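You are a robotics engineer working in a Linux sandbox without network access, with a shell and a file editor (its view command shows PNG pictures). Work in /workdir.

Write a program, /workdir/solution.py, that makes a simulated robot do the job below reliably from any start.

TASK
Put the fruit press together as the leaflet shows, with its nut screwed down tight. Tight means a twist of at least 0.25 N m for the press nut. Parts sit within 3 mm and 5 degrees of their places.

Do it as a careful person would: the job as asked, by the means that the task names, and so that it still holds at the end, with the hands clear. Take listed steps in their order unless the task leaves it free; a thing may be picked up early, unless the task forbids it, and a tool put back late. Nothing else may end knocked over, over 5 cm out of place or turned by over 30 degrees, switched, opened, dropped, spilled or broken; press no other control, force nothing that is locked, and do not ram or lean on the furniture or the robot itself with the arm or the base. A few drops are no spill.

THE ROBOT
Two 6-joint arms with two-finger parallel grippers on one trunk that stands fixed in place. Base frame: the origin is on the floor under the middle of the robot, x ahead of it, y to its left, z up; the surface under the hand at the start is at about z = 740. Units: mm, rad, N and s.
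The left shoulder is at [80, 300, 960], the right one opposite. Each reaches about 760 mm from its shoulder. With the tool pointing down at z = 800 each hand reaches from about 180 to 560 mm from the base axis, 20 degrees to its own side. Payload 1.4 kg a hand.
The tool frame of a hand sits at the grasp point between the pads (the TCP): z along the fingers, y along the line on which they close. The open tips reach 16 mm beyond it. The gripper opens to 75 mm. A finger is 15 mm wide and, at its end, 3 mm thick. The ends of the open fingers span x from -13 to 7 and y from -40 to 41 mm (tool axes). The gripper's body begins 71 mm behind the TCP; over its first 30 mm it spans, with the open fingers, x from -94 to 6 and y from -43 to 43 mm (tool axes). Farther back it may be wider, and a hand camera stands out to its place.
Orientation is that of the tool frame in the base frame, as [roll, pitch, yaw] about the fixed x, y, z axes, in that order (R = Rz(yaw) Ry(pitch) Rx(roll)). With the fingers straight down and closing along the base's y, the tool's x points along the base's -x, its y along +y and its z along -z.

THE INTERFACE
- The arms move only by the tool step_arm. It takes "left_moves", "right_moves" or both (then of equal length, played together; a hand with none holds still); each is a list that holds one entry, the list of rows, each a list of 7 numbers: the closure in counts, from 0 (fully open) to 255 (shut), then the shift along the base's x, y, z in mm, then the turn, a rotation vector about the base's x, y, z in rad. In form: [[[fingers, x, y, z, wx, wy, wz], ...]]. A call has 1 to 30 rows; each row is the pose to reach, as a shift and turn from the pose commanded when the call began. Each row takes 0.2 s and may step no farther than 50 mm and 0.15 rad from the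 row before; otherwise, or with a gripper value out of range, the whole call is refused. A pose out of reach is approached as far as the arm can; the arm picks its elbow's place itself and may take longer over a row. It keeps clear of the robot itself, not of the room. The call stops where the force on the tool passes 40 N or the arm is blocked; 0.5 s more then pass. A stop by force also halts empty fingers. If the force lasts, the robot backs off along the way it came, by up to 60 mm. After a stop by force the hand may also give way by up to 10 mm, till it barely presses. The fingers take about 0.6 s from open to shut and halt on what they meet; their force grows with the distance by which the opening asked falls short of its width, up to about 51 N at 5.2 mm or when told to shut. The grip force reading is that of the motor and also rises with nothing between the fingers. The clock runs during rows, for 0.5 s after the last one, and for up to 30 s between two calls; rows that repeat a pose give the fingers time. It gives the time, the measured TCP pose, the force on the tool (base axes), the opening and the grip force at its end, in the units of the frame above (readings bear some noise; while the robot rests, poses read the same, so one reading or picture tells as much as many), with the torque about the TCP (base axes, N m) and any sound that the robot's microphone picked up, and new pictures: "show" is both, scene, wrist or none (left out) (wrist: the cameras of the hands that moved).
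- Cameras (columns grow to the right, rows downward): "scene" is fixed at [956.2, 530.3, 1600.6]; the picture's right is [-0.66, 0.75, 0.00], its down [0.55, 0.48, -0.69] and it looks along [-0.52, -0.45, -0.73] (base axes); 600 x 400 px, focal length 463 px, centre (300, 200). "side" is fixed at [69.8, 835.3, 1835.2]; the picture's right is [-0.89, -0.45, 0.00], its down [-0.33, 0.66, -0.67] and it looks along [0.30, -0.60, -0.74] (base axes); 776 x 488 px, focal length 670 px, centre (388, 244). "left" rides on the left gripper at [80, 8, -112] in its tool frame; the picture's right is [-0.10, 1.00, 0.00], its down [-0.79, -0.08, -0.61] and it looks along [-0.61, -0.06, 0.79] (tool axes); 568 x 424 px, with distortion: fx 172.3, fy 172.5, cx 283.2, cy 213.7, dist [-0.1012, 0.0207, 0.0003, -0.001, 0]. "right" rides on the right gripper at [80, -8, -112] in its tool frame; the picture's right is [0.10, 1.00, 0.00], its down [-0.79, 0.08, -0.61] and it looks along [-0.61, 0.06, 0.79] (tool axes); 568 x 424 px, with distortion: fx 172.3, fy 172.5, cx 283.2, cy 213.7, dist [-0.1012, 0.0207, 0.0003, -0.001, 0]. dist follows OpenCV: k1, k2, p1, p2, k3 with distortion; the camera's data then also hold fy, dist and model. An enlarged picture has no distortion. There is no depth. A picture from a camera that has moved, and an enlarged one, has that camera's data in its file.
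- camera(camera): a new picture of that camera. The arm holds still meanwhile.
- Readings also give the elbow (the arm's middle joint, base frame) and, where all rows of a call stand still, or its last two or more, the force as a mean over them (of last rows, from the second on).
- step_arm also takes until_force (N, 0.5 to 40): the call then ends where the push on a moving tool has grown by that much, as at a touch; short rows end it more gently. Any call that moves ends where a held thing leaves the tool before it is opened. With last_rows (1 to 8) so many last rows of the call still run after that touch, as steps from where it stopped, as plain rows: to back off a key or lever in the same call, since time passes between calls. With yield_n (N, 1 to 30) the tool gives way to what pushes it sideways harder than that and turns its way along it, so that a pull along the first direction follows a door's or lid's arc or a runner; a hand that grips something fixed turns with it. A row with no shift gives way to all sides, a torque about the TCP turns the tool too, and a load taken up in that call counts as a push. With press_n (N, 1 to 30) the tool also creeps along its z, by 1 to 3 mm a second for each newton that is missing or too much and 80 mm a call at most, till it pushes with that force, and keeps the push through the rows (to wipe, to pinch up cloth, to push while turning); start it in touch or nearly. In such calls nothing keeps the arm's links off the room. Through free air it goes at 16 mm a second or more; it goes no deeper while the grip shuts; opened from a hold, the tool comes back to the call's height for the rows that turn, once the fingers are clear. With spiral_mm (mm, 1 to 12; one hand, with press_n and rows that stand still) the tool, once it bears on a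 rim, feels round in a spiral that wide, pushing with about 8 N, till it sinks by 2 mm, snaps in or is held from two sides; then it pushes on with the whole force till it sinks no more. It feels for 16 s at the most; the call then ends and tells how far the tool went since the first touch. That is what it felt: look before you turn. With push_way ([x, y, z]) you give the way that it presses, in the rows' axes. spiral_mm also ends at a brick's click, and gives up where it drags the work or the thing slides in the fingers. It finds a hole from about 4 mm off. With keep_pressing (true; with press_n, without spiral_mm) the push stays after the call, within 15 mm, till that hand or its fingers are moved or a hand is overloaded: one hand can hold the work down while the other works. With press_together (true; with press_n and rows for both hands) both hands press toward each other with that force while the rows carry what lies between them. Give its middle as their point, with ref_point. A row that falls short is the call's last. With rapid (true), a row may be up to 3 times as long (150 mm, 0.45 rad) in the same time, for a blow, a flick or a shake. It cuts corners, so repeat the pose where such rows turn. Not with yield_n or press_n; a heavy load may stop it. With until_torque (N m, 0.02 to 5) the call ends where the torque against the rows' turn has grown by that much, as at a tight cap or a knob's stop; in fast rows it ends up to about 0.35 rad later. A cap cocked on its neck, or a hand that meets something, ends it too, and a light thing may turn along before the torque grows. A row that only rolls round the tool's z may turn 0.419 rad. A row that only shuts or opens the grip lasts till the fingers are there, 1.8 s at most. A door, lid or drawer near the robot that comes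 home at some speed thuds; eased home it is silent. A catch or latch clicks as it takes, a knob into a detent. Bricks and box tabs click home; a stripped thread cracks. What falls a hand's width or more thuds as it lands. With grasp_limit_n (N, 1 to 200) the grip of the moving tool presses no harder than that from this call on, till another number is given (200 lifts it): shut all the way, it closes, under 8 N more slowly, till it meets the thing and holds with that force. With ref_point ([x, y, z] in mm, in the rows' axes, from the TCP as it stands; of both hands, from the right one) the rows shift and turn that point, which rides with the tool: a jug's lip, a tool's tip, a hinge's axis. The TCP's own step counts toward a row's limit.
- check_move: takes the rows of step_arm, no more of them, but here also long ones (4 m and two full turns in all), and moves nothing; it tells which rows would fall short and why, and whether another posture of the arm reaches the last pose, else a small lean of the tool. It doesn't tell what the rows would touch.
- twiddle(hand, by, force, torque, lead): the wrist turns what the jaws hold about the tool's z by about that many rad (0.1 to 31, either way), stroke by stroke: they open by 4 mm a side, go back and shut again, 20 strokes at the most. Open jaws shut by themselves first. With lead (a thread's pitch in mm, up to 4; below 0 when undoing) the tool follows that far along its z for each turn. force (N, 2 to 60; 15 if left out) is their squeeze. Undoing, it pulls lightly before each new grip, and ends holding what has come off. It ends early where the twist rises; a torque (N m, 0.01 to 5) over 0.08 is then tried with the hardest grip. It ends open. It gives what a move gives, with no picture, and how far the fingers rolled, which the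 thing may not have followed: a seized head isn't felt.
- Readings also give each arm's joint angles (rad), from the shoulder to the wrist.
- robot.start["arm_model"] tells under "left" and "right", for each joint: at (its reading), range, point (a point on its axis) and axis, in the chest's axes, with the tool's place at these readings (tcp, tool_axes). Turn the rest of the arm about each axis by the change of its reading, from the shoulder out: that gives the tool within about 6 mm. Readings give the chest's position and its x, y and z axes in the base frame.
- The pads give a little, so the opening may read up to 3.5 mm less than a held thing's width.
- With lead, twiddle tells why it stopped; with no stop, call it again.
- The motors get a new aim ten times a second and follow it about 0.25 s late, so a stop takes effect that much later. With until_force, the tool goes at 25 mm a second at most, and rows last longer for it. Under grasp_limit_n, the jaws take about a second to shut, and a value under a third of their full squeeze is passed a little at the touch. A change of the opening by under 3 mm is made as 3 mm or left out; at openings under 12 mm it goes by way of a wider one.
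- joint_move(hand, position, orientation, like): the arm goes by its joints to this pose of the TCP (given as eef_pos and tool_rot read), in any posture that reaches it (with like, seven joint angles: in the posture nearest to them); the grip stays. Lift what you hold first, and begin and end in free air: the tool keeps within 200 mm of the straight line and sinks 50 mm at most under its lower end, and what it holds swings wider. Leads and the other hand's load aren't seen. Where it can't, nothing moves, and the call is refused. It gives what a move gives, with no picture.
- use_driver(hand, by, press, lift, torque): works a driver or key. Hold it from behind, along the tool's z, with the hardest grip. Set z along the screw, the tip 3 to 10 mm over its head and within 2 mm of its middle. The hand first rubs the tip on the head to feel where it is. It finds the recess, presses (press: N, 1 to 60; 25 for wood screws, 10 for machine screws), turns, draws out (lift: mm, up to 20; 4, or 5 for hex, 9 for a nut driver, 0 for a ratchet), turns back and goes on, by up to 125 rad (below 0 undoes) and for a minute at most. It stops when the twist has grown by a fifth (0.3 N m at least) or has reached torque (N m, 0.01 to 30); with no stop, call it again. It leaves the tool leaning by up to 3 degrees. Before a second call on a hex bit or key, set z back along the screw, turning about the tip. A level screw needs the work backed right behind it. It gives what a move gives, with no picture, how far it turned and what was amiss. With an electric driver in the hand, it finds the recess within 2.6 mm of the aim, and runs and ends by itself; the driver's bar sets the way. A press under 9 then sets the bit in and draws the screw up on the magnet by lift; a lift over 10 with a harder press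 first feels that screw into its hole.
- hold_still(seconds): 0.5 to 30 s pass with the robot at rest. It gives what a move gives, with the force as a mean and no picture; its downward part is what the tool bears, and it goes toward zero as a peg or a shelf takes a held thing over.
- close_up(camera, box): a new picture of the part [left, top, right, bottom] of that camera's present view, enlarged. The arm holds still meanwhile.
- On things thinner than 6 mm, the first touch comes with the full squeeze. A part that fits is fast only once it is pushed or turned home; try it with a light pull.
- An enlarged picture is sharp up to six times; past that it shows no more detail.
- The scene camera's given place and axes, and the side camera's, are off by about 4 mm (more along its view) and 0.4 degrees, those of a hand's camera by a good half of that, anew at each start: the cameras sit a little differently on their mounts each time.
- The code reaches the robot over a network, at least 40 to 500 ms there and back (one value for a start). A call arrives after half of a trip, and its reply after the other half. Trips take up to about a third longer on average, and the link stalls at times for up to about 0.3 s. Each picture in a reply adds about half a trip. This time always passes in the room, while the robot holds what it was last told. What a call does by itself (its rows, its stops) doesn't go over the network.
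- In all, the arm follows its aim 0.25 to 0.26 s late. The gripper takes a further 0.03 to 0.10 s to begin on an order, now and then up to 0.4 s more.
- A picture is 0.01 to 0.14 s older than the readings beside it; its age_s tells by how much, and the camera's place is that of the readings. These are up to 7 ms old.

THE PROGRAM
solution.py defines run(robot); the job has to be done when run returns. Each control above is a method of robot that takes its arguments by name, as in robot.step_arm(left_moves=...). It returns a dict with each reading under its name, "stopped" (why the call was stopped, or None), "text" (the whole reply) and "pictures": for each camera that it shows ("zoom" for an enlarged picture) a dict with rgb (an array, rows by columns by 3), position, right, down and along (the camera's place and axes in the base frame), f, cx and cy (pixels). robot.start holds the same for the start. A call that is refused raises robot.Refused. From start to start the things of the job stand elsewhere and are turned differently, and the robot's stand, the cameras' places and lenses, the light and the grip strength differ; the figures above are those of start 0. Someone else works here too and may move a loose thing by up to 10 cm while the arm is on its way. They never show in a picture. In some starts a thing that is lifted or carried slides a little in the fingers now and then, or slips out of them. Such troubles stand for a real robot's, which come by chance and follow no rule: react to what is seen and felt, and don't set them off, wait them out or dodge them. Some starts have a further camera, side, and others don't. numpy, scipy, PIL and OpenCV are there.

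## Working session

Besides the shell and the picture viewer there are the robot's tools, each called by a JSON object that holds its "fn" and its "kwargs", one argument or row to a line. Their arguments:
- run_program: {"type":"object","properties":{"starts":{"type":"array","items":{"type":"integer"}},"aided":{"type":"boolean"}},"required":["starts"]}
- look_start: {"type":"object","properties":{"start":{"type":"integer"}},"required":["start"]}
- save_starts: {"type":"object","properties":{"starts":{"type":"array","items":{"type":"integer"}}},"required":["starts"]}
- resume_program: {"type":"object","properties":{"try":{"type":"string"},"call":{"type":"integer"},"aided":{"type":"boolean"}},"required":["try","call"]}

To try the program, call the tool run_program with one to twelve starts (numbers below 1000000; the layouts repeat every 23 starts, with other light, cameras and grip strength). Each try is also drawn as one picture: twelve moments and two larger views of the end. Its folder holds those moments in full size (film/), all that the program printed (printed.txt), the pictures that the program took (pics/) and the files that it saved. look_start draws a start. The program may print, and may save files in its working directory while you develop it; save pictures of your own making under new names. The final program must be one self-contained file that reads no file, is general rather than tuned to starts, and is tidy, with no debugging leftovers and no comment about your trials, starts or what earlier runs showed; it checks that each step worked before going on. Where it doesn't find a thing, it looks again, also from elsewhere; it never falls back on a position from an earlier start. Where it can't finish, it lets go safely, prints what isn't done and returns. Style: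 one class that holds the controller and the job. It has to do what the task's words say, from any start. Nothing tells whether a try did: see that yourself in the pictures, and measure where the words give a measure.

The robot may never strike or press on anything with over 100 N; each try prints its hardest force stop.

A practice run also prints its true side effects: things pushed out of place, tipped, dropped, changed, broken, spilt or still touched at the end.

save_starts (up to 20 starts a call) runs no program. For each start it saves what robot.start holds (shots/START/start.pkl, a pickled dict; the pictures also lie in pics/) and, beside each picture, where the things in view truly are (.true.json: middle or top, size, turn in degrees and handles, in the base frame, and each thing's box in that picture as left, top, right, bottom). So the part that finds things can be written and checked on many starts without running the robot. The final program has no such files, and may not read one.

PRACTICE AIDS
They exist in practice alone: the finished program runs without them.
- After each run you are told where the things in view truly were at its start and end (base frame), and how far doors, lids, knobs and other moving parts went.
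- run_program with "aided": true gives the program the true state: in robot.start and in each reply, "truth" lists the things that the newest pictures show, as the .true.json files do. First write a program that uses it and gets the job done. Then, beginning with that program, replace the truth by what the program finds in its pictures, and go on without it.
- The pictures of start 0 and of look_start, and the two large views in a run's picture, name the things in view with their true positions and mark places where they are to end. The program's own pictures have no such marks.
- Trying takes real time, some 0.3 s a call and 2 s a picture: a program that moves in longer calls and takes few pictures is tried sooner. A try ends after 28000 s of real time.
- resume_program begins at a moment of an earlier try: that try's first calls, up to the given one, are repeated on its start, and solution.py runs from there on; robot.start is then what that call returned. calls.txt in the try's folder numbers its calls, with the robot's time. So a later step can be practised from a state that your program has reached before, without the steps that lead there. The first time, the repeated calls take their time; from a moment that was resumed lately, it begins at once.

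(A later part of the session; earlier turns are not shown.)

```bash
cd /workdir; cat src/e_job.py
```

```text
# --------------------------------------------------------------------------------------------------------- job

HOVER, LIFT = 40.0, 30.0  # over a grip: where the hand looks from, and how far it lifts straight up
SET_DOWN, HAND_OVER = np.outer([25, 6], UP), np.zeros((1, 3))  # the approach to a spot on the bench, and in the air
TWIST = 750.0  # N mm, put on the nut: well over what counts as tight, as the joints' friction takes its share
GOOD = 2.6  # the merit of a grip that needs no better
FOUND, SURE = 0.42, 0.58  # the least support of a fit that is believed: where a thing is expected, and elsewhere


Thing = make_dataclass('Thing', ['part', 'pose', ('placed', bool, False), ('lost', bool, False),
                                 ('moved', bool, False), ('failures', tuple, ()), ('refuted', tuple, ())], eq=False)


def is_fallen(thing):
    return (thing.pose @ thing.part.likes)[:, 2, 2].max() < 0.99


class PressAssembler:
    """Drives the arms and cameras, and puts the press together. A step that fails raises RuntimeError."""

    def __init__(self, robot):
        self.robot, self.troubles = robot, (RuntimeError, robot.Refused)
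        self.errors = np.r_[np.zeros(9), ARM_TYPICAL, ARM_TYPICAL]
        self.cov = np.diag(np.r_[30, 30, 0.1, [4] * 3, [0.005] * 3, ARM_SPREAD, ARM_SPREAD] ** 2)
        self.arms = {hand: SimpleNamespace(closure=0, bias=np.zeros(6), held=None, astray=True, axial=False)
                     for hand in SIDE}
        self.read(robot.start)
        self.lenses = {name: robot.start['pictures'][name] for name in ('scene', *SIDE)}
        self.mounts = {name: new_view(lens).camera for name, lens in self.lenses.items()}
        for hand, arm in self.arms.items():
            arm.aim = arm.read
            self.mounts[hand] = inv(arm.read) @ self.mounts[hand]
        self.things, self.base, self.bench, self.working = [], None, None, set()
        self.chance = np.random.default_rng(0)

    # ---- state

    def read(self, reply):
        for hand, arm in self.arms.items():
            arm.read = pose(reply[hand + '_eef_pos'], Rotation.from_euler('xyz', reply[hand + '_tool_rot']).as_matrix())
            arm.joints, arm.opening = inverse(hand, arm.read), reply[hand + '_opening']
            arm.force = np.array(reply[hand + '_ft_force'])

    def load(self, hand):
        held = self.arms[hand].held
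        return held.part.mass if held else 0.0

    def posture(self, hand, errors=None):
        """The true joint angles."""
        arm, errors = self.arms[hand], self.errors if errors is None else errors
        return true_joints(hand, arm.joints, inverse(hand, arm.aim), self.load(hand), errors[ARM[hand]])

    def tool(self, hand, errors=None):
        """Where the tool truly is."""
        errors = self.errors if errors is None else errors
        return forward(hand, self.posture(hand, errors), errors[ARM[hand]])

    def tool_for(self, hand, q):
        return forward(hand, q, self.errors[ARM[hand]])

    def posture_for(self, hand, T):
        return inverse(hand, np.asarray(T), self.errors[ARM[hand]])

    def room(self, hand, q):
        return room(q - self.errors[ARM[hand]][OFFSETS])

    def spare(self, hand, tools):
        """How far tool poses stay within the joints' ranges."""
        return self.room(hand, self.posture_for(hand, tools))

    def add(self, part, T):
        self.things.append(Thing(part, T))
        return self.things[-1]

    def move_held(self, *hands):
        for hand in hands:
            if self.arms[hand].held:
                self.arms[hand].held.pose = self.tool(hand) @ self.arms[hand].hold

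    def shapes(self, *but):
        return [(thing.part.shape, thing.pose) for thing in self.things if thing not in but and not thing.lost]

    def trunk(self):
        return TRUNK, pose(np.mean([self.errors[ARM[hand]][MOUNT] for hand in SIDE], 0) + BENCH_Z * UP)

    def obstacles(self, *but):
        return [(thing.part.solid, thing.pose) for thing in self.things if thing not in but] + [self.trunk()]

    def in_press(self, thing):
        skin = apply(inv(self.base.pose) @ thing.pose, thing.part.skin)
        return np.hypot(*skin.mean(0)[:2]) < 125 and skin[:, 2].min() > 30

    def slots(self, part):
        """Each place for a part in the stands: the stand, the pose, and the thing that is in it, if any."""
        for kind_of_stand, content, places in STANDS:
            for stand, place in product(self.things, places if content is part else ()):
                if stand.part is kind_of_stand:
                    T = stand.pose @ place
                    inside = [thing for thing in self.things if thing.part is part and not thing.lost
                              and np.linalg.norm(apart(part, thing.pose, T) * [1, 1, 2, 60, 60, 30]) < 15]
                    yield stand, T, (inside or [None])[0]

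    def contents(self, stand):
        """What a stand holds: each thing, and its place in the stand."""
        return {thing: inv(stand.pose) @ likeness(part, T, thing.pose)
                for _, part, _ in STANDS for other, T, thing in self.slots(part) if thing and other is stand}

    def with_contents(self, thing):
        """The kind of a thing; of a stand, with what it holds."""
        contents = self.contents(thing)
        return loaded(thing.part, next(iter(contents)).part, contents.values()) if contents else thing.part

    def relocate(self, thing, T):
        for content, place in self.contents(thing).items():
            content.pose = T @ (inv(thing.pose) @ content.pose if content.moved else place)
        thing.pose, thing.lost = T, False

    # ---- moving

    def play(self, hand, aims, **options):
        """Sends the arm through the aims. Gives the reason why it was stopped, if it was."""
        arm, before, stopped = self.arms[hand], self.arms[hand].read, None
        aims = [T for a, b in zip([arm.aim] + aims, aims) for T in between(a, b, 48, 0.145)]
        for first in range(0, len(aims), 30):
            rows = [[arm.closure, *offset(T, arm.aim).tolist()] for T in aims[first:first + 30]]
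            reply = self.robot.step_arm(**{hand + '_moves': [rows]}, **options)
            self.read(reply)
            stopped = reply['stopped'] or ('out of reach' if 'out of reach' in reply['text'] else None)
            arm.aim = aims[first:first + 30][-1]
            if stopped:
                for reset in self.arms.values() if reply['stopped'] else [arm]:
                    reset.aim, reset.astray = reset.read, True
                break
        rest = np.arange(len(self.errors))[ARM[hand]][REST]
        kept = np.exp(-np.linalg.norm(arm.read[:3, 3] - before[:3, 3]) / 100)
        self.errors[rest] *= kept
        self.cov[rest] *= kept
        self.cov[:, rest] *= kept
        self.cov[rest, rest] += (1 - kept ** 2) * ARM_SPREAD[REST] ** 2
        self.move_held(hand)
        return stopped

    def follow(self, hand, postures, push=(0, 0, 0), free=True):
        """Leads the tool through true postures, one a row, making up for the arm's errors, its lag and its load.
        push: a force to be put on what the tool meets. free: the way is clear, so a miss tells of a bias."""
        arm, errors, load = self.arms[hand], self.errors[ARM[hand]], self.load(hand)
        last, travel, aims = self.posture(hand), 0, []
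        for q in postures:
            last, travel, reading = q, 0.6 * travel + q - last, q - errors[OFFSETS]
            reading += q - true_joints(hand, reading, reading, load, errors)
            point = apply(forward(hand, q), apply(arm.hold, arm.held.part.middle) if arm.held else PAD)
            give = joint_torques(hand, q, point, push - load * GRAVITY) / STIFFNESS
            aim = reading + LAG * travel / (np.abs(travel) + LAG_ONSET) + give + arm.bias
            aims.append(forward(hand, within_range(aim)))
        stopped = self.play(hand, aims)
        if arm.held and arm.opening < max(arm.width - 2.5, arm.width / 2):
            thing, arm.held = arm.held, None
            thing.pose, thing.lost = shifted(thing.pose, (BENCH_Z - thing.pose[2, 3]) * UP), True
            raise RuntimeError(f'the {thing.part.name} slipped out of the fingers')
        if stopped and (free or 'blocked' not in stopped):
            raise RuntimeError(f'the {hand} arm was stopped: {stopped}')
        if free:
            arm.bias = (arm.bias + 0.3 * (postures[-1] - self.posture(hand)).clip(-0.02, 0.02)).clip(-0.04, 0.04)

    def glide(self, hand, T, pace=10.0, **options):
        """Moves the tool straight to a pose, by pace mm a row."""
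        self.follow(hand, self.posture_for(hand, between(self.tool(hand), T, pace, 0.05)), **options)

    def servo(self, hand, T, point, tolerance):
        """Glides to a pose again and again, till a point in the tool's frame has got there. Tells whether it came near."""
        arm, bias = self.arms[hand], self.arms[hand].bias
        for _ in range(6):
            miss = np.linalg.norm((apply(self.tool(hand), point) - apply(T, point)) * [1, 1, 0.6])
            if miss < tolerance:
                break
            self.glide(hand, T)
        if miss > tolerance + 3:
            arm.bias = bias
        return miss <= tolerance + 3

    def set_fingers(self, hand, opening):
        """Notes the opening for the rows to come."""
        self.arms[hand].closure = int(np.clip(round(255 * (1 - opening / 75)), 0, 255))

    def move_fingers(self, hand, opening):
        self.set_fingers(hand, opening)
        self.play(hand, [self.arms[hand].aim] * 2)

    def hazard(self, hand, ways):
        """For straight ways in joint space (ways x steps x 6): their cost, and the clearance at each step."""
        arm = self.arms[hand]
        balls = gripper_balls(round(max(arm.opening, 75 * (1 - arm.closure / 255))))
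        if arm.held:
            balls = np.vstack([balls, level(apply(arm.hold, arm.held.part.skin), 0.5)])
        postures = ways.reshape(-1, 6)
        balls = arm_balls(hand, postures, self.tool_for(hand, postures), balls)
        obstacles, other = self.obstacles(arm.held), OTHER[hand]
        if other in self.working:
            obstacles += arm_obstacles(other, self.posture(other), self.tool(other), self.arms[other].opening)
        clear = clearance(*balls, obstacles).reshape(ways.shape[:2])
        cost = 1 + np.maximum(22 - clear, 0) ** 2 / 25 + 150 * np.maximum(2 - clear, 0)
        if self.base:
            zone = clearance(*balls, [(LEAFLET_ZONE, self.base.pose)]).reshape(ways.shape[:2])
            cost += np.maximum(10 - zone, 0) / 4
        return cost.mean(1) * np.linalg.norm((ways[:, -1] - ways[:, 0]) * LEVERS, axis=1), clear

    def exits(self, hand, q):
        """The cheapest ways out of a posture into the open: (cost, posture) pairs."""
        sideways = [r * about(2, yaw)[:, 0] for r in (45, 100) for yaw in np.arange(8) * np.pi / 4]
        shifts = np.array([side + up * UP for side in [np.zeros(3)] + sideways for up in (0, 45)])
        ends = self.posture_for(hand, shifted(self.tool_for(hand, q), shifts))
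        ends = np.vstack([ends - [0, back, 0, 0, 0, 0] for back in (0, 0.1, 0.2, 0.35)])[1:]
        ends = ends[self.room(hand, ends) > 0.02]
        costs, clear = self.hazard(hand, np.linspace(q, ends, 9, axis=1))
        best = np.argsort(costs + 25 * (30 - clear[:, -1]))[:6]
        high = np.argsort(costs - 3 * forward(hand, ends)[:, 2, 3])[:4]
        return [(0.0, q)] + [(costs[i], ends[i]) for i in {*best, *high}]

    def route(self, hand, goal):
        """Postures, one a row, that lead to the goal well clear of everything, and slowly where it is tight."""
        start = self.posture(hand)

        def line(a, b):
            return np.linspace(a, b, int(np.linalg.norm((b - a) * LEVERS) / 12) + 2)

        options = []
        for (out, a), (back, b) in product(self.exits(hand, start), self.exits(hand, goal)):
            for middle in ([], [(a + b) / 2 - [0, 0.25, -0.1, 0, 0, 0]], [(a + b) / 2 - [0, 0.5, -0.4, 0, 0, 0]]):
                corners = np.array([a, *middle, b])
                if not middle or self.room(hand, middle[0]) > 0:
                    options.append((out + back + np.linalg.norm(np.diff(corners, axis=0) * LEVERS, axis=1).sum(),
                                    out + back, corners))
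        least, best = np.inf, None
        for bound, cost, corners in sorted(options, key=lambda option: option[0])[:150]:
            if bound > 0.9 * least:
                break
            cost += sum(self.hazard(hand, line(a, b)[None])[0][0] for a, b in zip(corners, corners[1:]))
            if cost < least:
                least, best = cost, [start, *corners, goal]
        way = np.vstack([line(a, b) for a, b in zip(best, best[1:])])
        steps = np.linalg.norm(np.diff(way, axis=0) * LEVERS, axis=1)
        gone = np.r_[0, np.cumsum(steps)]
        pace = np.minimum(1.6 * self.hazard(hand, way[None])[1][0], 12 + 0.5 * np.minimum(gone, gone[-1] - gone)).clip(8, 42)
        rows = np.r_[0, np.cumsum(steps / pace[1:])]
        return np.column_stack([np.interp(np.linspace(0, rows[-1], int(rows[-1]) + 2)[1:], rows, q) for q in way.T])

    def travel(self, hand, T):
        """Takes the tool to a pose, after parking the other arm unless that holds a thing out."""
        if OTHER[hand] in self.working and not self.arms[OTHER[hand]].held:
            self.park(OTHER[hand])
        self.working.add(hand)
        self.find_aim(hand)
        self.follow(hand, self.route(hand, self.posture_for(hand, T)))

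    def find_aim(self, hand):
        """Sets the commanded pose anew where it isn't known, as at the start and after a stop."""
        arm = self.arms[hand]
        for _ in range(3):
            if arm.astray:
                T = forward(hand, (arm.joints - [0, 0.02, 0, 0, 0, 0]).clip(JOINT_LOW + 0.03, JOINT_HIGH - 0.03))
                angles = Rotation.from_matrix(T[:3, :3]).as_euler('xyz')
                with suppress(self.robot.Refused):
                    reply = self.robot.joint_move(hand=hand, position=T[:3, 3].tolist(), orientation=angles.tolist())
                    self.read(reply)
                    arm.astray, arm.bias = bool(reply['stopped']), np.zeros(6)
                    arm.aim = arm.read if arm.astray else T

    def park(self, hand):
        """Folds an arm away to its side, where it hides the least from the scene camera."""
        eye = self.mounts['scene'][:3, 3]
        rays = unit(self.work_area(60) - eye)
        postures = [np.array([SIDE[hand] * turn, -0.05, 1.65, 1.4, 0, 0]) for turn in (0.9, 1.3, 1.7, 2.1)]
        hidden = [np.isfinite(cast(arm_shape(hand, q), eye, rays)[0]).mean() + 0.02 * abs(q[0]) for q in postures]
        self.find_aim(hand)
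        self.follow(hand, self.route(hand, postures[np.argmin(hidden)]))
        self.working.discard(hand)

    # ---- seeing

    def camera_pose(self, camera, errors):
        if camera == 'scene':
            return twist(self.mounts[camera], errors[SCENE])
        seat = errors[ARM[camera]][SEAT]
        return self.tool(camera, errors) @ self.mounts[camera] @ pose(seat[:3], rot(seat[3:]))

    def look(self, camera, points):
        """An enlarged view of the points."""
        lens, T = self.lenses[camera], self.camera_pose(camera, self.errors)
        size, P = np.array(lens['rgb'].shape[1::-1]), apply(inv(T), points)
        slant = P[:, :2] / np.maximum(P[:, 2], 0.5 * np.linalg.norm(P[:, :2], axis=1))[:, None]
        k1, k2 = lens.get('dist', (0, 0))[:2]
        off_axis = (slant ** 2).sum(1, keepdims=True)
        uv = ([lens['cx'], lens['cy']] + lens['f'] * slant * (1 + k1 * off_axis + k2 * off_axis ** 2)).clip(0, size)
        half = size / 2 * np.clip(((np.ptp(uv, axis=0) + 10) / size).max(), 1 / 6, 0.9)
        middle = ((uv.min(0) + uv.max(0)) / 2).clip(half, size - half)
        box = np.r_[middle - half, middle + half].tolist()
        view = new_view(self.robot.close_up(camera=camera, box=box)['pictures']['zoom'])
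        view.name, view.camera, view.screens = camera, T, [self.trunk()]
        for hand, arm in self.arms.items():
            view.screens.append((gripper_shape(round(arm.opening)), self.tool(hand)))
            if hand != camera:
                view.screens.append((arm_shape(hand, self.posture(hand)), np.eye(4)))
        return view

    def press_pose(self, errors):
        return standing(errors[0], errors[1], BENCH_Z, errors[2])

    def learn(self, view, shape, place, others):
        """Fits a landmark, whose pose place() gives, and corrects the errors by it, as a Kalman filter does."""
        taken = np.r_[PRESS, ARM.get(view.name, SCENE)]

        def seen(errors):
            return view.camera @ inv(self.camera_pose(view.name, errors)) @ place(errors)

        def slopes(errors):
            here, J = seen(errors), np.zeros((6, len(errors)))
            for i in taken:
                J[:, i] = offset(seen(errors + 1e-5 * (np.arange(len(errors)) == i)), here) / 1e-5
            return here, J, J @ self.cov @ J.T + doubt(0.15, 0.15, 0.0005, 0.0005)

        here, J, spread = slopes(self.errors)
        found = fit([view], shape, here, spread, others)
        if found.support < FOUND or found.count < 30:
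            return False
        errors = self.errors
        for again in (False, True, True):
            if again:
                here, J, spread = slopes(errors)
            errors = self.errors + self.cov @ J.T @ np.linalg.solve(spread, offset(found.pose, here) + J @ (errors - self.errors))
        gain = J @ self.cov
        self.cov = self.cov - gain.T @ found.information @ np.linalg.solve(np.eye(6) + spread @ found.information, gain)
        self.cov = (self.cov + self.cov.T) / 2
        change = self.press_pose(errors) @ inv(self.press_pose(self.errors))
        self.errors = errors
        for thing in self.things:
            thing.pose = change @ thing.pose
        self.move_held(*SIDE)
        view.camera = self.camera_pose(view.name, errors)
        return True

    def look_at_press(self, hand, points):
        """Views of the points from the hand and from the scene camera, each set right by the base in it."""
        base = apply(self.base.pose, BASE.skin)
        near = base[np.linalg.norm((base - points.mean(0))[:, :2], axis=1) < 85]
        views = []
        for camera, landmark in (('scene', base), (hand, near)):
            views.append(self.look(camera, np.vstack([points, landmark])))
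            self.learn(views[-1], BASE.shape, self.press_pose, self.shapes(self.base))
        for view in views:
            view.camera = self.camera_pose(view.name, self.errors)
        return views

    def work_area(self, step):
        """Places on the bench where things may be: around the press, or before the robot till that is found."""
        if self.base:
            return apply(self.base.pose, level(np.mgrid[-230:290:step, -480:480:step].reshape(2, -1).T, 0))
        return level(np.mgrid[300:720:step, -500:600:step].reshape(2, -1).T, BENCH_Z)

    def viewpoint(self, hand, target, distance, slant, swing):
        """A tool pose whose camera sees the target from about so far, so much off the vertical, and so far round."""
        bearing = bearing_of(hand, target)
        wishes = np.array(list(product(distance * np.array([1, 1.15, 1.3, 1.6, 2, 0.7]), np.arange(0.2, 1.2, 0.1),
                                       swing * np.array([1, 0.7, 0.4, 0]))))
        far, slants, swings = wishes.T
        eyes = target - far[:, None] * tool_turn(bearing + swings, slants)[:, :, 2]
        R = tool_turn(bearing + swings, slants - 0.15)
        tools = pose(eyes - R @ self.mounts[hand][:3, 3], R)
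        balls = gripper_balls(75)
        fine = (self.spare(hand, tools) > 0.12) & (tools[:, 2, 3] > BENCH_Z + 165)
        fine &= clearance(placed_balls(tools, balls), balls[:, 3], self.obstacles()) > 25
        if not fine.any():
            raise RuntimeError(f'the {hand} hand finds no place to look from')
        misfit = np.abs((wishes - [distance, slant, swing]) / [150, 0.4, 0.6]).sum(1)
        return tools[np.argmin(np.where(fine, misfit, np.inf))]

    def nearest_hand(self, points):
        return min(SIDE, key=lambda hand: np.linalg.norm(points.mean(0) - SHOULDER[hand]))

    def find(self, part, sights, count=1):
        """Up to count poses at which a part stands on the bench. sights: pairs of views and places that they show."""
        fits = []
        for views, places in sights:
            places = places[clearance(places[:, None] + 6 * UP, np.zeros(1), self.obstacles()) > 3]
            for T in search(views, part, part.rests[0], places, 3 + 3 * count):
                each = [fit([view], part.shape, T, doubt(5, 2, 0.008, 0.1), self.shapes(), False) for view in views]
                counts = np.array([found.count for found in each])
                best = max(each, key=lambda found: found.support * np.sqrt(found.count))
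                support = np.array([found.support for found in each]) @ counts / (counts.sum() + 10)
                fits.append(((support + best.support) / 2, standing(*best.pose[:2, 3], BENCH_Z, yaw_of(best.pose))))
        poses = []
        for support, T in sorted(fits, key=lambda item: -item[0]):
            free = may_rest(part, T, self.obstacles() + [(part.solid, S) for S in poses])
            if support > SURE and free and all(np.linalg.norm(offset(T, S)[:3]) > 20 for S in poses):
                poses.append(T)
        return poses[:count]

    def view_from_above(self, hand, points, slant, swing):
        """A hand's view of the points, set right by the base where that shows in it."""
        self.set_fingers(hand, 75)
        self.travel(hand, self.viewpoint(hand, points.mean(0), 250 + 0.3 * np.ptp(points, axis=0).max(), slant, swing))
        view = self.look(hand, points)
        if self.base:
            self.learn(view, BASE.shape, self.press_pose, self.shapes(self.base))
        return view

    def find_base(self):
        for camera in ('scene', 'left', 'right'):
            area = self.work_area(8)
            view = self.look(camera, area) if camera == 'scene' else self.view_from_above(camera, area, 0.6, 0)
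            for T in self.find(BASE, [([view], area)]):
                view = self.look(camera, apply(T, 1.3 * BASE.skin))
                found = max((fit([view], BASE.shape, S, doubt(4, 4, 0.02, 0.05), []) for S in T @ turned(30)),
                            key=lambda found: found.support)
                self.errors[PRESS] = *found.pose[:2, 3], yaw_of(found.pose)
                if self.learn(view, BASE.shape, self.press_pose, []):
                    self.base = self.add(BASE, self.press_pose(self.errors))
                    return
        raise RuntimeError('the base is not to be found')

    def calibrate(self, hand):
        """Learns an arm's errors from views of the base from several sides, and of its own fingers."""
        self.set_fingers(hand, 40)
        learnt = 0
        for distance, slant, swing in ((330, 0.6, 0), (300, 0.5, 0.7), (280, 0.8, -0.7), (300, 0.4, -0.3), (350, 0.8, 0.3)):
            self.travel(hand, self.viewpoint(hand, apply(self.base.pose, 60 * UP), distance, slant, swing))
            view = self.look(hand, apply(self.base.pose, (1.1 if learnt else 1.4) * BASE.skin))
            learnt += self.learn(view, BASE.shape, self.press_pose, self.shapes(self.base))
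            if learnt == 3:
                return
        raise RuntimeError(f'the {hand} camera does not make out the base')

    def learn_fingers(self, hand):
        fingers = gripper_shape(round(self.arms[hand].opening))
        view = self.look(hand, apply(self.tool(hand), fingers.marks[:, 0]))
        view.screens = []
        self.learn(view, fingers, lambda errors: self.tool(hand, errors), self.shapes())
```

```bash
cd /workdir; sed -n 1,330p src/f_job.py
```

```text
    def survey(self):
        """Finds the stands and all loose parts, on either side of the press."""
        area = self.work_area(7)
        local = apply(inv(self.base.pose), area)
        sides = [local[:, 1] >= 0, local[:, 1] < 0]
        for hand in list(self.working):
            self.park(hand)
        sights = [([self.look('scene', np.vstack([area[side], area[side] + 100 * UP]))], area[side]) for side in sides]
        wanted = [[loaded(*STANDS[0], 2), 2], [BLOCK, 2], [PLATE, 2], [loaded(*STANDS[1], 2), 1], [NUT, 1], [COLLAR, 1],
                  [HOOP, 1]]
        for zone, slant, swing in ((local[:, 0] < 90, 0.3, 0), (local[:, 0] > -50, 0.6, 0), (local[:, 0] < 0, 0.3, 0.6),
                                   (local[:, 0] > -150, 0.5, -0.6)):
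            for (views, places), side in zip(sights, sides):
                views.append(self.view_from_above(self.nearest_hand(places), area[side & zone], slant, swing))
            for views, _ in sights:
                views[0].camera = self.camera_pose('scene', self.errors)
            for entry in wanted:
                part, count = entry
                for T in self.find(part, sights, count) if count else ():
                    entry[1] -= 1
                    for piece, place in getattr(part, 'pieces', [(part, np.eye(4))]):
                        self.add(piece, T @ place)
            if not any(count for _, count in wanted):
                self.bench = np.vstack([apply(thing.pose, thing.part.skin) for thing in self.things])
                return
        raise RuntimeError('not to be found: ' + ', '.join(part.name for part, count in wanted if count))

    def make_out(self, thing, views, places, guesses):
        """Seeks a thing in the views: at the guesses, resting on the bench, or tumbled. Tells whether it is found."""
        part, others = self.with_contents(thing), self.shapes(thing, *self.contents(thing))
        gauges = [colour_gauge(view, part, others) for view in views]

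        def gauge(points):
            return np.mean([one(points) for one in gauges], 0)

        def judged(T, spread, bonus=0.0):
            found = fit(views, part.shape, T, centred(spread, T[:3, :3] @ part.middle), others)
            score = found.support * found.count / (found.count + 10) + 0.3 * gauge(apply(found.pose, part.core)) + bonus
            score -= 0.06 * sum(len(distinct(part, [found.pose, S], 2)) == 1 for S in thing.refuted)
            return score - 0.3 * (not may_rest(part, found.pose, others)), found.pose

        resting = [T for rest in part.rests for T in search(views, part, rest, places, 4)]
        options = [judged(T, doubt(2.5, 1.5, 0.015, 0.05), 0.04) for T in [*guesses, *resting]]
        options += [judged(T, doubt(7, 3, 0.1, 0.1)) for T in guesses]
        options += [judged(T, doubt(3, 3, 0.08, 0.08)) for T in search_tumbled(gauge, part, places, 8)]
        # The likeliest poses may be the true one tilted or turned over.
        for T in distinct(part, [T for _, T in sorted(options, key=by_score, reverse=True)], 2):
            overturned = T @ pose(part.middle, HALF_TURNS) @ pose(-part.middle)
            options += [judged(S, doubt(2, 2, 0.2, 0.2)) for S in distinct(part, overturned, 4)]
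        score, T = max(options, key=by_score)
        if score > SURE and may_rest(part, T, others):
            self.relocate(thing, T)
        return not thing.lost

    def hunt(self, thing, place):
        """Looks for a thing that isn't where it should be: from several sides, ever farther around, then all over."""
        area = self.work_area(5)
        distances = np.linalg.norm((area - apply(thing.pose, thing.part.middle))[:, :2], axis=1)
        sides = apply(inv(self.base.pose), area)[:, 1]
        for zone in (distances < distances.min() + 140, distances < distances.min() + 280, sides > 0, sides < 0):
            places, views = area[zone], []
            points = np.vstack([places, places + 140 * UP])
            for slant, swing in ((0.55, 0.8), (0.55, -0.8), (0.25, 0)):
                views.append(self.view_from_above(self.nearest_hand(places), points, slant, swing))
                if swing <= 0:
                    views.append(self.look('scene', points))
                    if self.make_out(thing, views, places, [thing.pose, self.base.pose @ place, *self.free_slots(thing)]):
                        return
        raise RuntimeError(f'the {thing.part.name} is lost')

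    def audit(self):
        """Looks over the blocks or staves that stand free in the press. One that has left its place is loose again."""
        placed = [thing for thing in self.things if thing.placed]
        part, points = STEPS[len(placed) - 1][0], apply(self.base.pose, drum(105, 0, SPINDLE_TOP).corners[0])
        if part is BLOCK or part is STAVE:
            views = [self.view_from_above(self.nearest_hand(points), points, 0.55, swing) for swing in (0.8, -0.8)]
            views.append(self.look('scene', points))
            for thing in [thing for thing in placed if thing.part is part]:
                others = self.shapes(thing)
                found = fit(views, part.shape, thing.pose, doubt(1.5, 1, 0.015, 0.02), others)
                colour = np.mean([colour_gauge(view, part, others)(apply(found.pose, part.core)) for view in views])
                if found.support + colour < 0.5 or np.linalg.norm(apart(part, found.pose, thing.pose)[:3]) > 4.5:
                    thing.placed, thing.lost = False, True

    # ---- planning

    def ease(self, hand, ways, opening, obstacles):
        """How easily a hand passes each of many ways (stops x ways x tool pose); 0 where it can't."""
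        postures, rise, balls = self.posture_for(hand, ways), ways[0, :, 2], gripper_balls(opening)
        spare = self.room(hand, postures).min(0)
        clear = np.where((spare > 0.03) & (np.abs(rise[:, 1]) < (0.75 if opening else 1)) & (rise[:, 2] < -0.1), 5.0, -1.0)
        for q, way in zip(postures, ways):
            fine = clear > -0.5
            clear[fine] = np.minimum(clear[fine], clearance(*arm_balls(hand, q[fine], way[fine], balls), obstacles, 5, 4))
        return (1.5 + np.minimum(spare / 0.2, 1) + 0.3 * clear) * (clear > -0.5)

    def rate(self, part, poses, tools, openings, stops, obstacles, wanted):
        """For each hand and wanted grip on a part: its merit (0 where it won't do) in the best of the poses, and that
        pose. stops() gives the poses that the tool has to pass on its way to where it grips."""
        merit, wanted = np.zeros((len(poses), 2, len(tools))), np.broadcast_to(wanted, (2, len(tools)))
        for side, hand in enumerate(SIDE):
            for opening in np.unique(openings[wanted[side]]):
                where, grip = np.nonzero(np.tile(wanted[side] & (openings == opening), (len(poses), 1)))
                ease = self.ease(hand, np.array(stops(poses[where] @ tools[grip], grip)), opening, obstacles)
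                merit[where, side, grip] = np.maximum(ease - part.grips.costs[grip] / 2, 0.1) * (ease > 0)
        return SimpleNamespace(merit=merit.max(0), poses=poses[merit.argmax(0)])

    def ways_to_take(self, thing, T, wanted=True, giver=()):
        """giver: the arm that holds the thing out, as obstacles."""
        grips, obstacles = thing.part.grips, self.obstacles(thing) + list(giver)
        if thing.failures and self.in_press(thing) and T is thing.pose:
            obstacles[0] = BASE.shape, self.base.pose
        return self.rate(thing.part, T @ thing.part.likes, grips.comes, grips.spans,
                         lambda tools, grip: [over(tools, height, grips.axial[grip] | bool(giver)) for height in (0, 20, HOVER)],
                         obstacles, wanted)

    def ways_to_leave(self, thing, poses, shifts, wanted=True):
        part = thing.part
        ways = self.rate(part, np.vstack([T @ turned(part.fits) for T in poses]), part.grips.holds,
                         np.minimum(part.grips.widths + GAP_TO_LEAVE, 75),
                         lambda tools, _: [tools, *shifted(tools, shifts[:, None])], self.obstacles(thing), wanted)
        ways.shifts = shifts
        return ways

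    def ways_to_place(self, thing, place):
        T = self.base.pose @ place
        return self.ways_to_leave(thing, [T], thing.part.approach @ T[:3, :3].T)

    def best_plan(self, thing, takes, leaves):
        """The best hand and grip that serve both to take a thing and to leave it. Grips that have failed count less."""
        grips = thing.part.grips
        merits = np.sqrt(takes.merit * leaves.merit) * [[1.03 if hand in self.working else 1] for hand in SIDE]
        for failed in thing.failures:
            merits[failed.side, grips.comes[:, :3, 2] @ failed.come[:3, 2] > 0.97] *= 0.85
        side, grip = np.unravel_index(merits.argmax(), merits.shape)
        return SimpleNamespace(thing=thing, side=side, hand=list(SIDE)[side], grip=grip, merit=merits.max(),
                               come=grips.comes[grip], start=takes.poses[side, grip], shifts=leaves.shifts,
                               end=inv(self.base.pose) @ leaves.poses[side, grip], final=False, nudge=False, onward=None)

    def free_slots(self, thing):
        return [T for _, T, inside in self.slots(thing.part) if inside in (None, thing)]

    def inland(self, points):
        """How far points lie within the area in which the things stood at the start, which is safe from the edges."""
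        outline = cv2.convexHull(self.bench[:, :2].astype(np.float32))
        return np.array([cv2.pointPolygonTest(outline, tuple(point[:2]), True) for point in points])

    def bench_places(self, centre):
        places = level(centre[:2] + np.mgrid[-315:316:35, -315:316:35].reshape(2, -1).T, BENCH_Z)
        return places[self.inland(places) > 25]

    def free_spots(self, thing, rests, most):
        """Poses in which a thing may rest on the bench for a while, in a mixed order that favours the near ones."""
        part, here = thing.part, apply(thing.pose, thing.part.middle)
        yaws = np.arange(0, 2 * np.pi / part.turns, np.pi / 6)
        poses = np.reshape([standing(*p, yaw) @ rest for p, yaw, rest in product(self.bench_places(here), yaws, rests)],
                           (-1, 4, 4))
        poses = poses[leeway(part, poses, self.obstacles(thing)) > 12]
        order = np.linalg.norm(poses[:, :2, 3] - here[:2], axis=1) * self.chance.uniform(0.2, 1, len(poses))
        return list(poses[np.argsort(order)[:most]])

    def relay_spots(self, thing):
        """Where a thing may wait for the next grip: poses in the stands and on the bench, each with its approach."""
        part, slots = thing.part, self.free_slots(thing)
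        rests = part.rests[1 if slots else 0:None if is_fallen(thing) else 1]
        return [(T, part.approach) for T in slots] + [(T, SET_DOWN) for T in self.free_spots(thing, rests, 300)]

    def air_spots(self, thing):
        """Poses in any attitude over the bench, off the press, where a thing may pass from hand to hand."""
        places = self.bench_places(np.array([400.0, 0.0]))
        places = places[np.linalg.norm(places - self.base.pose[:3, 3], axis=1) > 150]
        places = places[np.argsort(np.hypot(places[:, 0], 1.5 * places[:, 1]))[:20]] + 170 * UP
        R = Rotation.random(400, random_state=self.chance).as_matrix()
        return [(T, HAND_OVER) for T in pose(self.chance.choice(places, len(R)) - R @ thing.part.middle, R)]

    def relay(self, direct, takes, leaves, spots):
        """A plan that brings a thing to a spot where a hand can take it on from, if that beats the direct plan."""
        thing, grips = direct.thing, direct.thing.part.grips
        best, merit = direct, 1.15 * direct.merit
        utmost = 2 * np.sqrt(min(takes.merit.max(), leaves.merit.max()))
        for count, (T, shifts) in enumerate(spots):
            if merit >= min(GOOD + 0.8 - count / 60, 0.88 * utmost) and (merit > 0 or utmost == 0):
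                break
            first = self.best_plan(thing, takes, self.ways_to_leave(thing, [T], shifts, takes.merit > 0))
            if first.merit > merit:
                T, wanted, giver = self.base.pose @ first.end, leaves.merit > 0, ()
                if shifts is HAND_OVER:
                    tool = T @ grips.holds[first.grip]
                    giver = arm_obstacles(first.hand, self.posture_for(first.hand, tool), tool, grips.widths[first.grip] + 4)
                    wanted[first.side] = wanted[:, (grips.comes != grips.holds).any((1, 2))] = False
                onward = self.best_plan(thing, self.ways_to_take(thing, T, wanted, giver), leaves)
                wrists = [SIDE[hand] * apply(grip, -TCP_FROM_WRIST)[1] for hand, grip in (
                    (first.hand, T @ grips.holds[first.grip]), (onward.hand, onward.start @ onward.come))]
                if onward.merit > merit and (not giver or sum(wrists) > 120):
                    best, merit = first, min(first.merit, onward.merit)
                    best.merit, best.onward = merit, onward if giver else None
        return best

    def plan_for(self, thing, takes, place):
        """The next move that brings a thing to a place, or nearer to that; its merit is 0 if there is none."""
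        leaves = self.ways_to_place(thing, place)
        plan = self.best_plan(thing, takes, leaves)
        plan.final = True
        plan.nudge = thing.part.slides and self.sits(thing, place, 8)
        if plan.merit < GOOD and not plan.nudge:
            plan = self.relay(plan, takes, leaves, self.relay_spots(thing))
        if plan.merit < GOOD and is_fallen(thing):
            plan = self.relay(plan, takes, leaves, self.air_spots(thing))
            if plan.onward:
                plan.onward.final = True
        if plan.merit == 0 and is_fallen(thing):
            slots = self.free_slots(thing)
            upright = slots or self.free_spots(thing, thing.part.rests[:1], 12) or [thing.pose]
            leaves = self.ways_to_leave(thing, upright, thing.part.approach if slots else SET_DOWN)
            plan = self.best_plan(thing, takes, leaves)
            for spots in (self.air_spots, self.relay_spots):
                if plan.merit == 0:
                    plan = self.relay(plan, takes, leaves, spots(thing))
        return plan

    def choose(self, loose, places):
        """A plan to bring one of the loose things to the first of the places, such that the other places find things
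        too. A thing that has given trouble goes first."""
        takes = [self.ways_to_take(thing, thing.pose) for thing in loose]
        leaves = [self.ways_to_place(loose[0], place) for place in places]
        merits = np.array([[self.best_plan(*pair, leave).merit for pair in zip(loose, takes)] for leave in leaves])
        merits[0] = 2 * merits[0] + [20 * bool(thing.failures) for thing in loose]
        merits[0, linear_sum_assignment(merits, maximize=True)[1][0]] = np.inf
        for index in np.argsort(-merits[0])[:3]:
            plan = self.plan_for(loose[index], takes[index], places[0])
            if plan.merit > 0:
                return plan
        stuck = loose[merits[0].argmax()]
        if stuck.failures:
            self.shove(stuck)
        stuck.lost = True
        raise RuntimeError(f'no hand could bring the {stuck.part.name} to its place from where it was')

    def shoves(self, thing):
        """Ways to push a thing over the bench with shut fingers. The more grips it then offers, and the nearer it
        lies, the greater their merit."""
        part, obstacles = thing.part, self.obstacles(thing)
        yaws, leans, rolls = np.mgrid[-0.6:0.7:0.6, 0:1.3:0.15, -1.4:1.5:0.7].reshape(3, -1)
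        for (tip, way, poses), hand in product(strokes(part, thing.pose), SIDE):
            middles = (poses @ pose(part.middle))[:, :3, 3]
            clear, inland = leeway(part, poses, obstacles), self.inland(middles)
            free = (np.minimum.accumulate(clear) > min(clear[0] - 2, 4)) & (clear > 4) & (inland > min(inland[0] - 15, 20))
            R = tool_turn(bearing_of(hand, tip) + yaws, leans) @ about(2, rolls)
            starts = pose(tip - R @ TIP + np.outer(np.abs(R[:, 2]) @ [7, 3.3, 1.3], UP), R)
            coming = self.ease(hand, np.array([starts, shifted(starts, HOVER * UP)]), 0, self.obstacles())
            for k in range(3, len(poses), 2):
                shifts = np.outer(np.linspace(0, RUN_UP + 10 * k, 4)[1:], way)
                if free[k] and coming.any():
                    ease = np.minimum(coming, self.ease(hand, shifted(starts, shifts[:, None]), 0, obstacles))
                    if ease.any():
                        merit = (np.log1p(self.ways_to_take(thing, poses[k]).merit.sum()) + 0.5 * ease.max()
                                 - np.linalg.norm(middles[k] - SHOULDER[hand]) / 100 + self.chance.uniform(0, 0.5))
                        yield SimpleNamespace(merit=merit, hand=hand, start=starts[ease.argmax()], shift=shifts[-1],
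                                              end=poses[k])

    # ---- handling

    def locate(self, hand, thing):
        """Measures where a thing is, from over it. A stand that holds it is easier to make out, and comes first."""
        skin, spread = apply(thing.pose, thing.part.skin), doubt(4, 1.5, 0.03 if thing.failures else 0.01, 0.06)
        if self.arms[OTHER[hand]].held:
            spread = doubt(4, 4, 0.05, 0.05)
        if self.in_press(thing):
            views, spread = self.look_at_press(hand, skin), doubt(2, 2, 0.03, 0.04)
        else:
            views = [self.look(hand, np.vstack([skin + shift for shift in 14 * np.vstack([np.eye(3), -np.eye(3)])]))]
        needed = FOUND
        for stand in [stand for stand, _, inside in self.slots(thing.part) if inside is thing]:
            found = fit(views, self.with_contents(stand).shape, stand.pose, doubt(4, 1.5, 0.005, 0.03),
                        self.shapes(stand, *self.contents(stand)))
            if found.support < 0.85 * FOUND:
                stand.lost = True
                raise RuntimeError(f'the {stand.part.name} is not where it was')
            self.relocate(stand, found.pose)
            spread, needed = (doubt(1.5, 0.3, 0.015, 0.03), 0.25) if thing.moved else (doubt(0.3, 0.3, 0.004, 0.01), 0)
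        found = fit(views, thing.part.shape, thing.pose, spread, self.shapes(thing))
        if thing.failures and needed == FOUND and found.support < SURE:
            spread = centred(doubt(4, 2, 0.12, 0.12), thing.pose[:3, :3] @ thing.part.middle)
            tilted = fit(views, thing.part.shape, thing.pose, spread, self.shapes(thing))
            found = tilted if tilted.support > found.support + 0.1 else found
        if found.support < needed and found.count > 15:
            thing.lost, thing.refuted = True, (*thing.refuted, thing.pose)
            raise RuntimeError(f'the {thing.part.name} is not where it was')
        thing.pose = found.pose

    def take(self, plan):
        """Grips a thing. Takes it over if the other hand holds it out; else lifts it, unless it is only to be nudged."""
        hand, thing, arm, grips = plan.hand, plan.thing, self.arms[plan.hand], plan.thing.part.grips
        shallow, offered = pose((thing.part.drop + 1.5) * plan.nudge * UP), self.arms[OTHER[hand]].held is thing
        thing.pose, arm.axial = likeness(thing.part, thing.pose, plan.start), grips.axial[plan.grip] or offered
        self.set_fingers(hand, grips.spans[plan.grip])
        self.travel(hand, over(thing.pose @ plan.come, HOVER, arm.axial))
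        self.locate(hand, thing)
        T = thing.pose @ shallow @ plan.come
        self.servo(hand, over(T, HOVER - 8, arm.axial), PAD, 3)
        self.glide(hand, over(T, 3, arm.axial))
        thing.lost = thing.moved = True
        if not self.servo(hand, T, PAD, 1.5):
            raise RuntimeError(f'the fingers do not get around the {thing.part.name}')
        if apply(T, FINGERTIP)[:, 2].min() < BENCH_Z + 4 and thing.part is STRAINER:
            self.glide(hand, shifted(T, -4 * UP), free=False)
        self.move_fingers(hand, 0)
        width = grips.widths[plan.grip]
        if not max(width - 4.5, 1) < arm.opening < width + 3:
            raise RuntimeError(f'the fingers missed the {thing.part.name}')
        # Closing centres the part and squares it to the pads; the rest of the tool's miss stays in the hold.
        miss = offset(inv(T @ pose(PAD)) @ self.tool(hand) @ pose(PAD), np.eye(4)) * [1, 0, 1, 0, 1, 0]
        arm.hold = pose(PAD) @ inv(twist(np.eye(4), miss)) @ inv(shallow @ grips.holds[plan.grip] @ pose(PAD))
        arm.held, arm.first_hold, arm.width, arm.plan, thing.lost = thing, arm.hold, arm.opening, plan, False
        if offered:
            self.leave(OTHER[hand], axial=True)
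            self.park(OTHER[hand])
        elif not plan.nudge:
            skins = apply(thing.pose, thing.part.skin) + np.arange(2, LIFT + 1, 2)[:, None, None] * UP
            headroom = clearance(skins, np.zeros(skins.shape[1]), [(BASE.solid, self.base.pose)])
            tight = headroom < np.minimum(headroom[0] - 1, 1.9)
            rise = max(2 * tight.argmax() - 3, 4) if tight.any() and not self.in_press(thing) else LIFT
            self.glide(hand, over(self.tool(hand), rise, arm.axial), 8)
        arm.axial = False

    def shove(self, thing):
        """Pushes a thing that no hand can grip to a better spot, if there is a way to."""
        shove = max(self.shoves(thing), key=lambda shove: shove.merit, default=None)
        if shove:
            hand, planned = shove.hand, apply(thing.pose, thing.part.middle)
```

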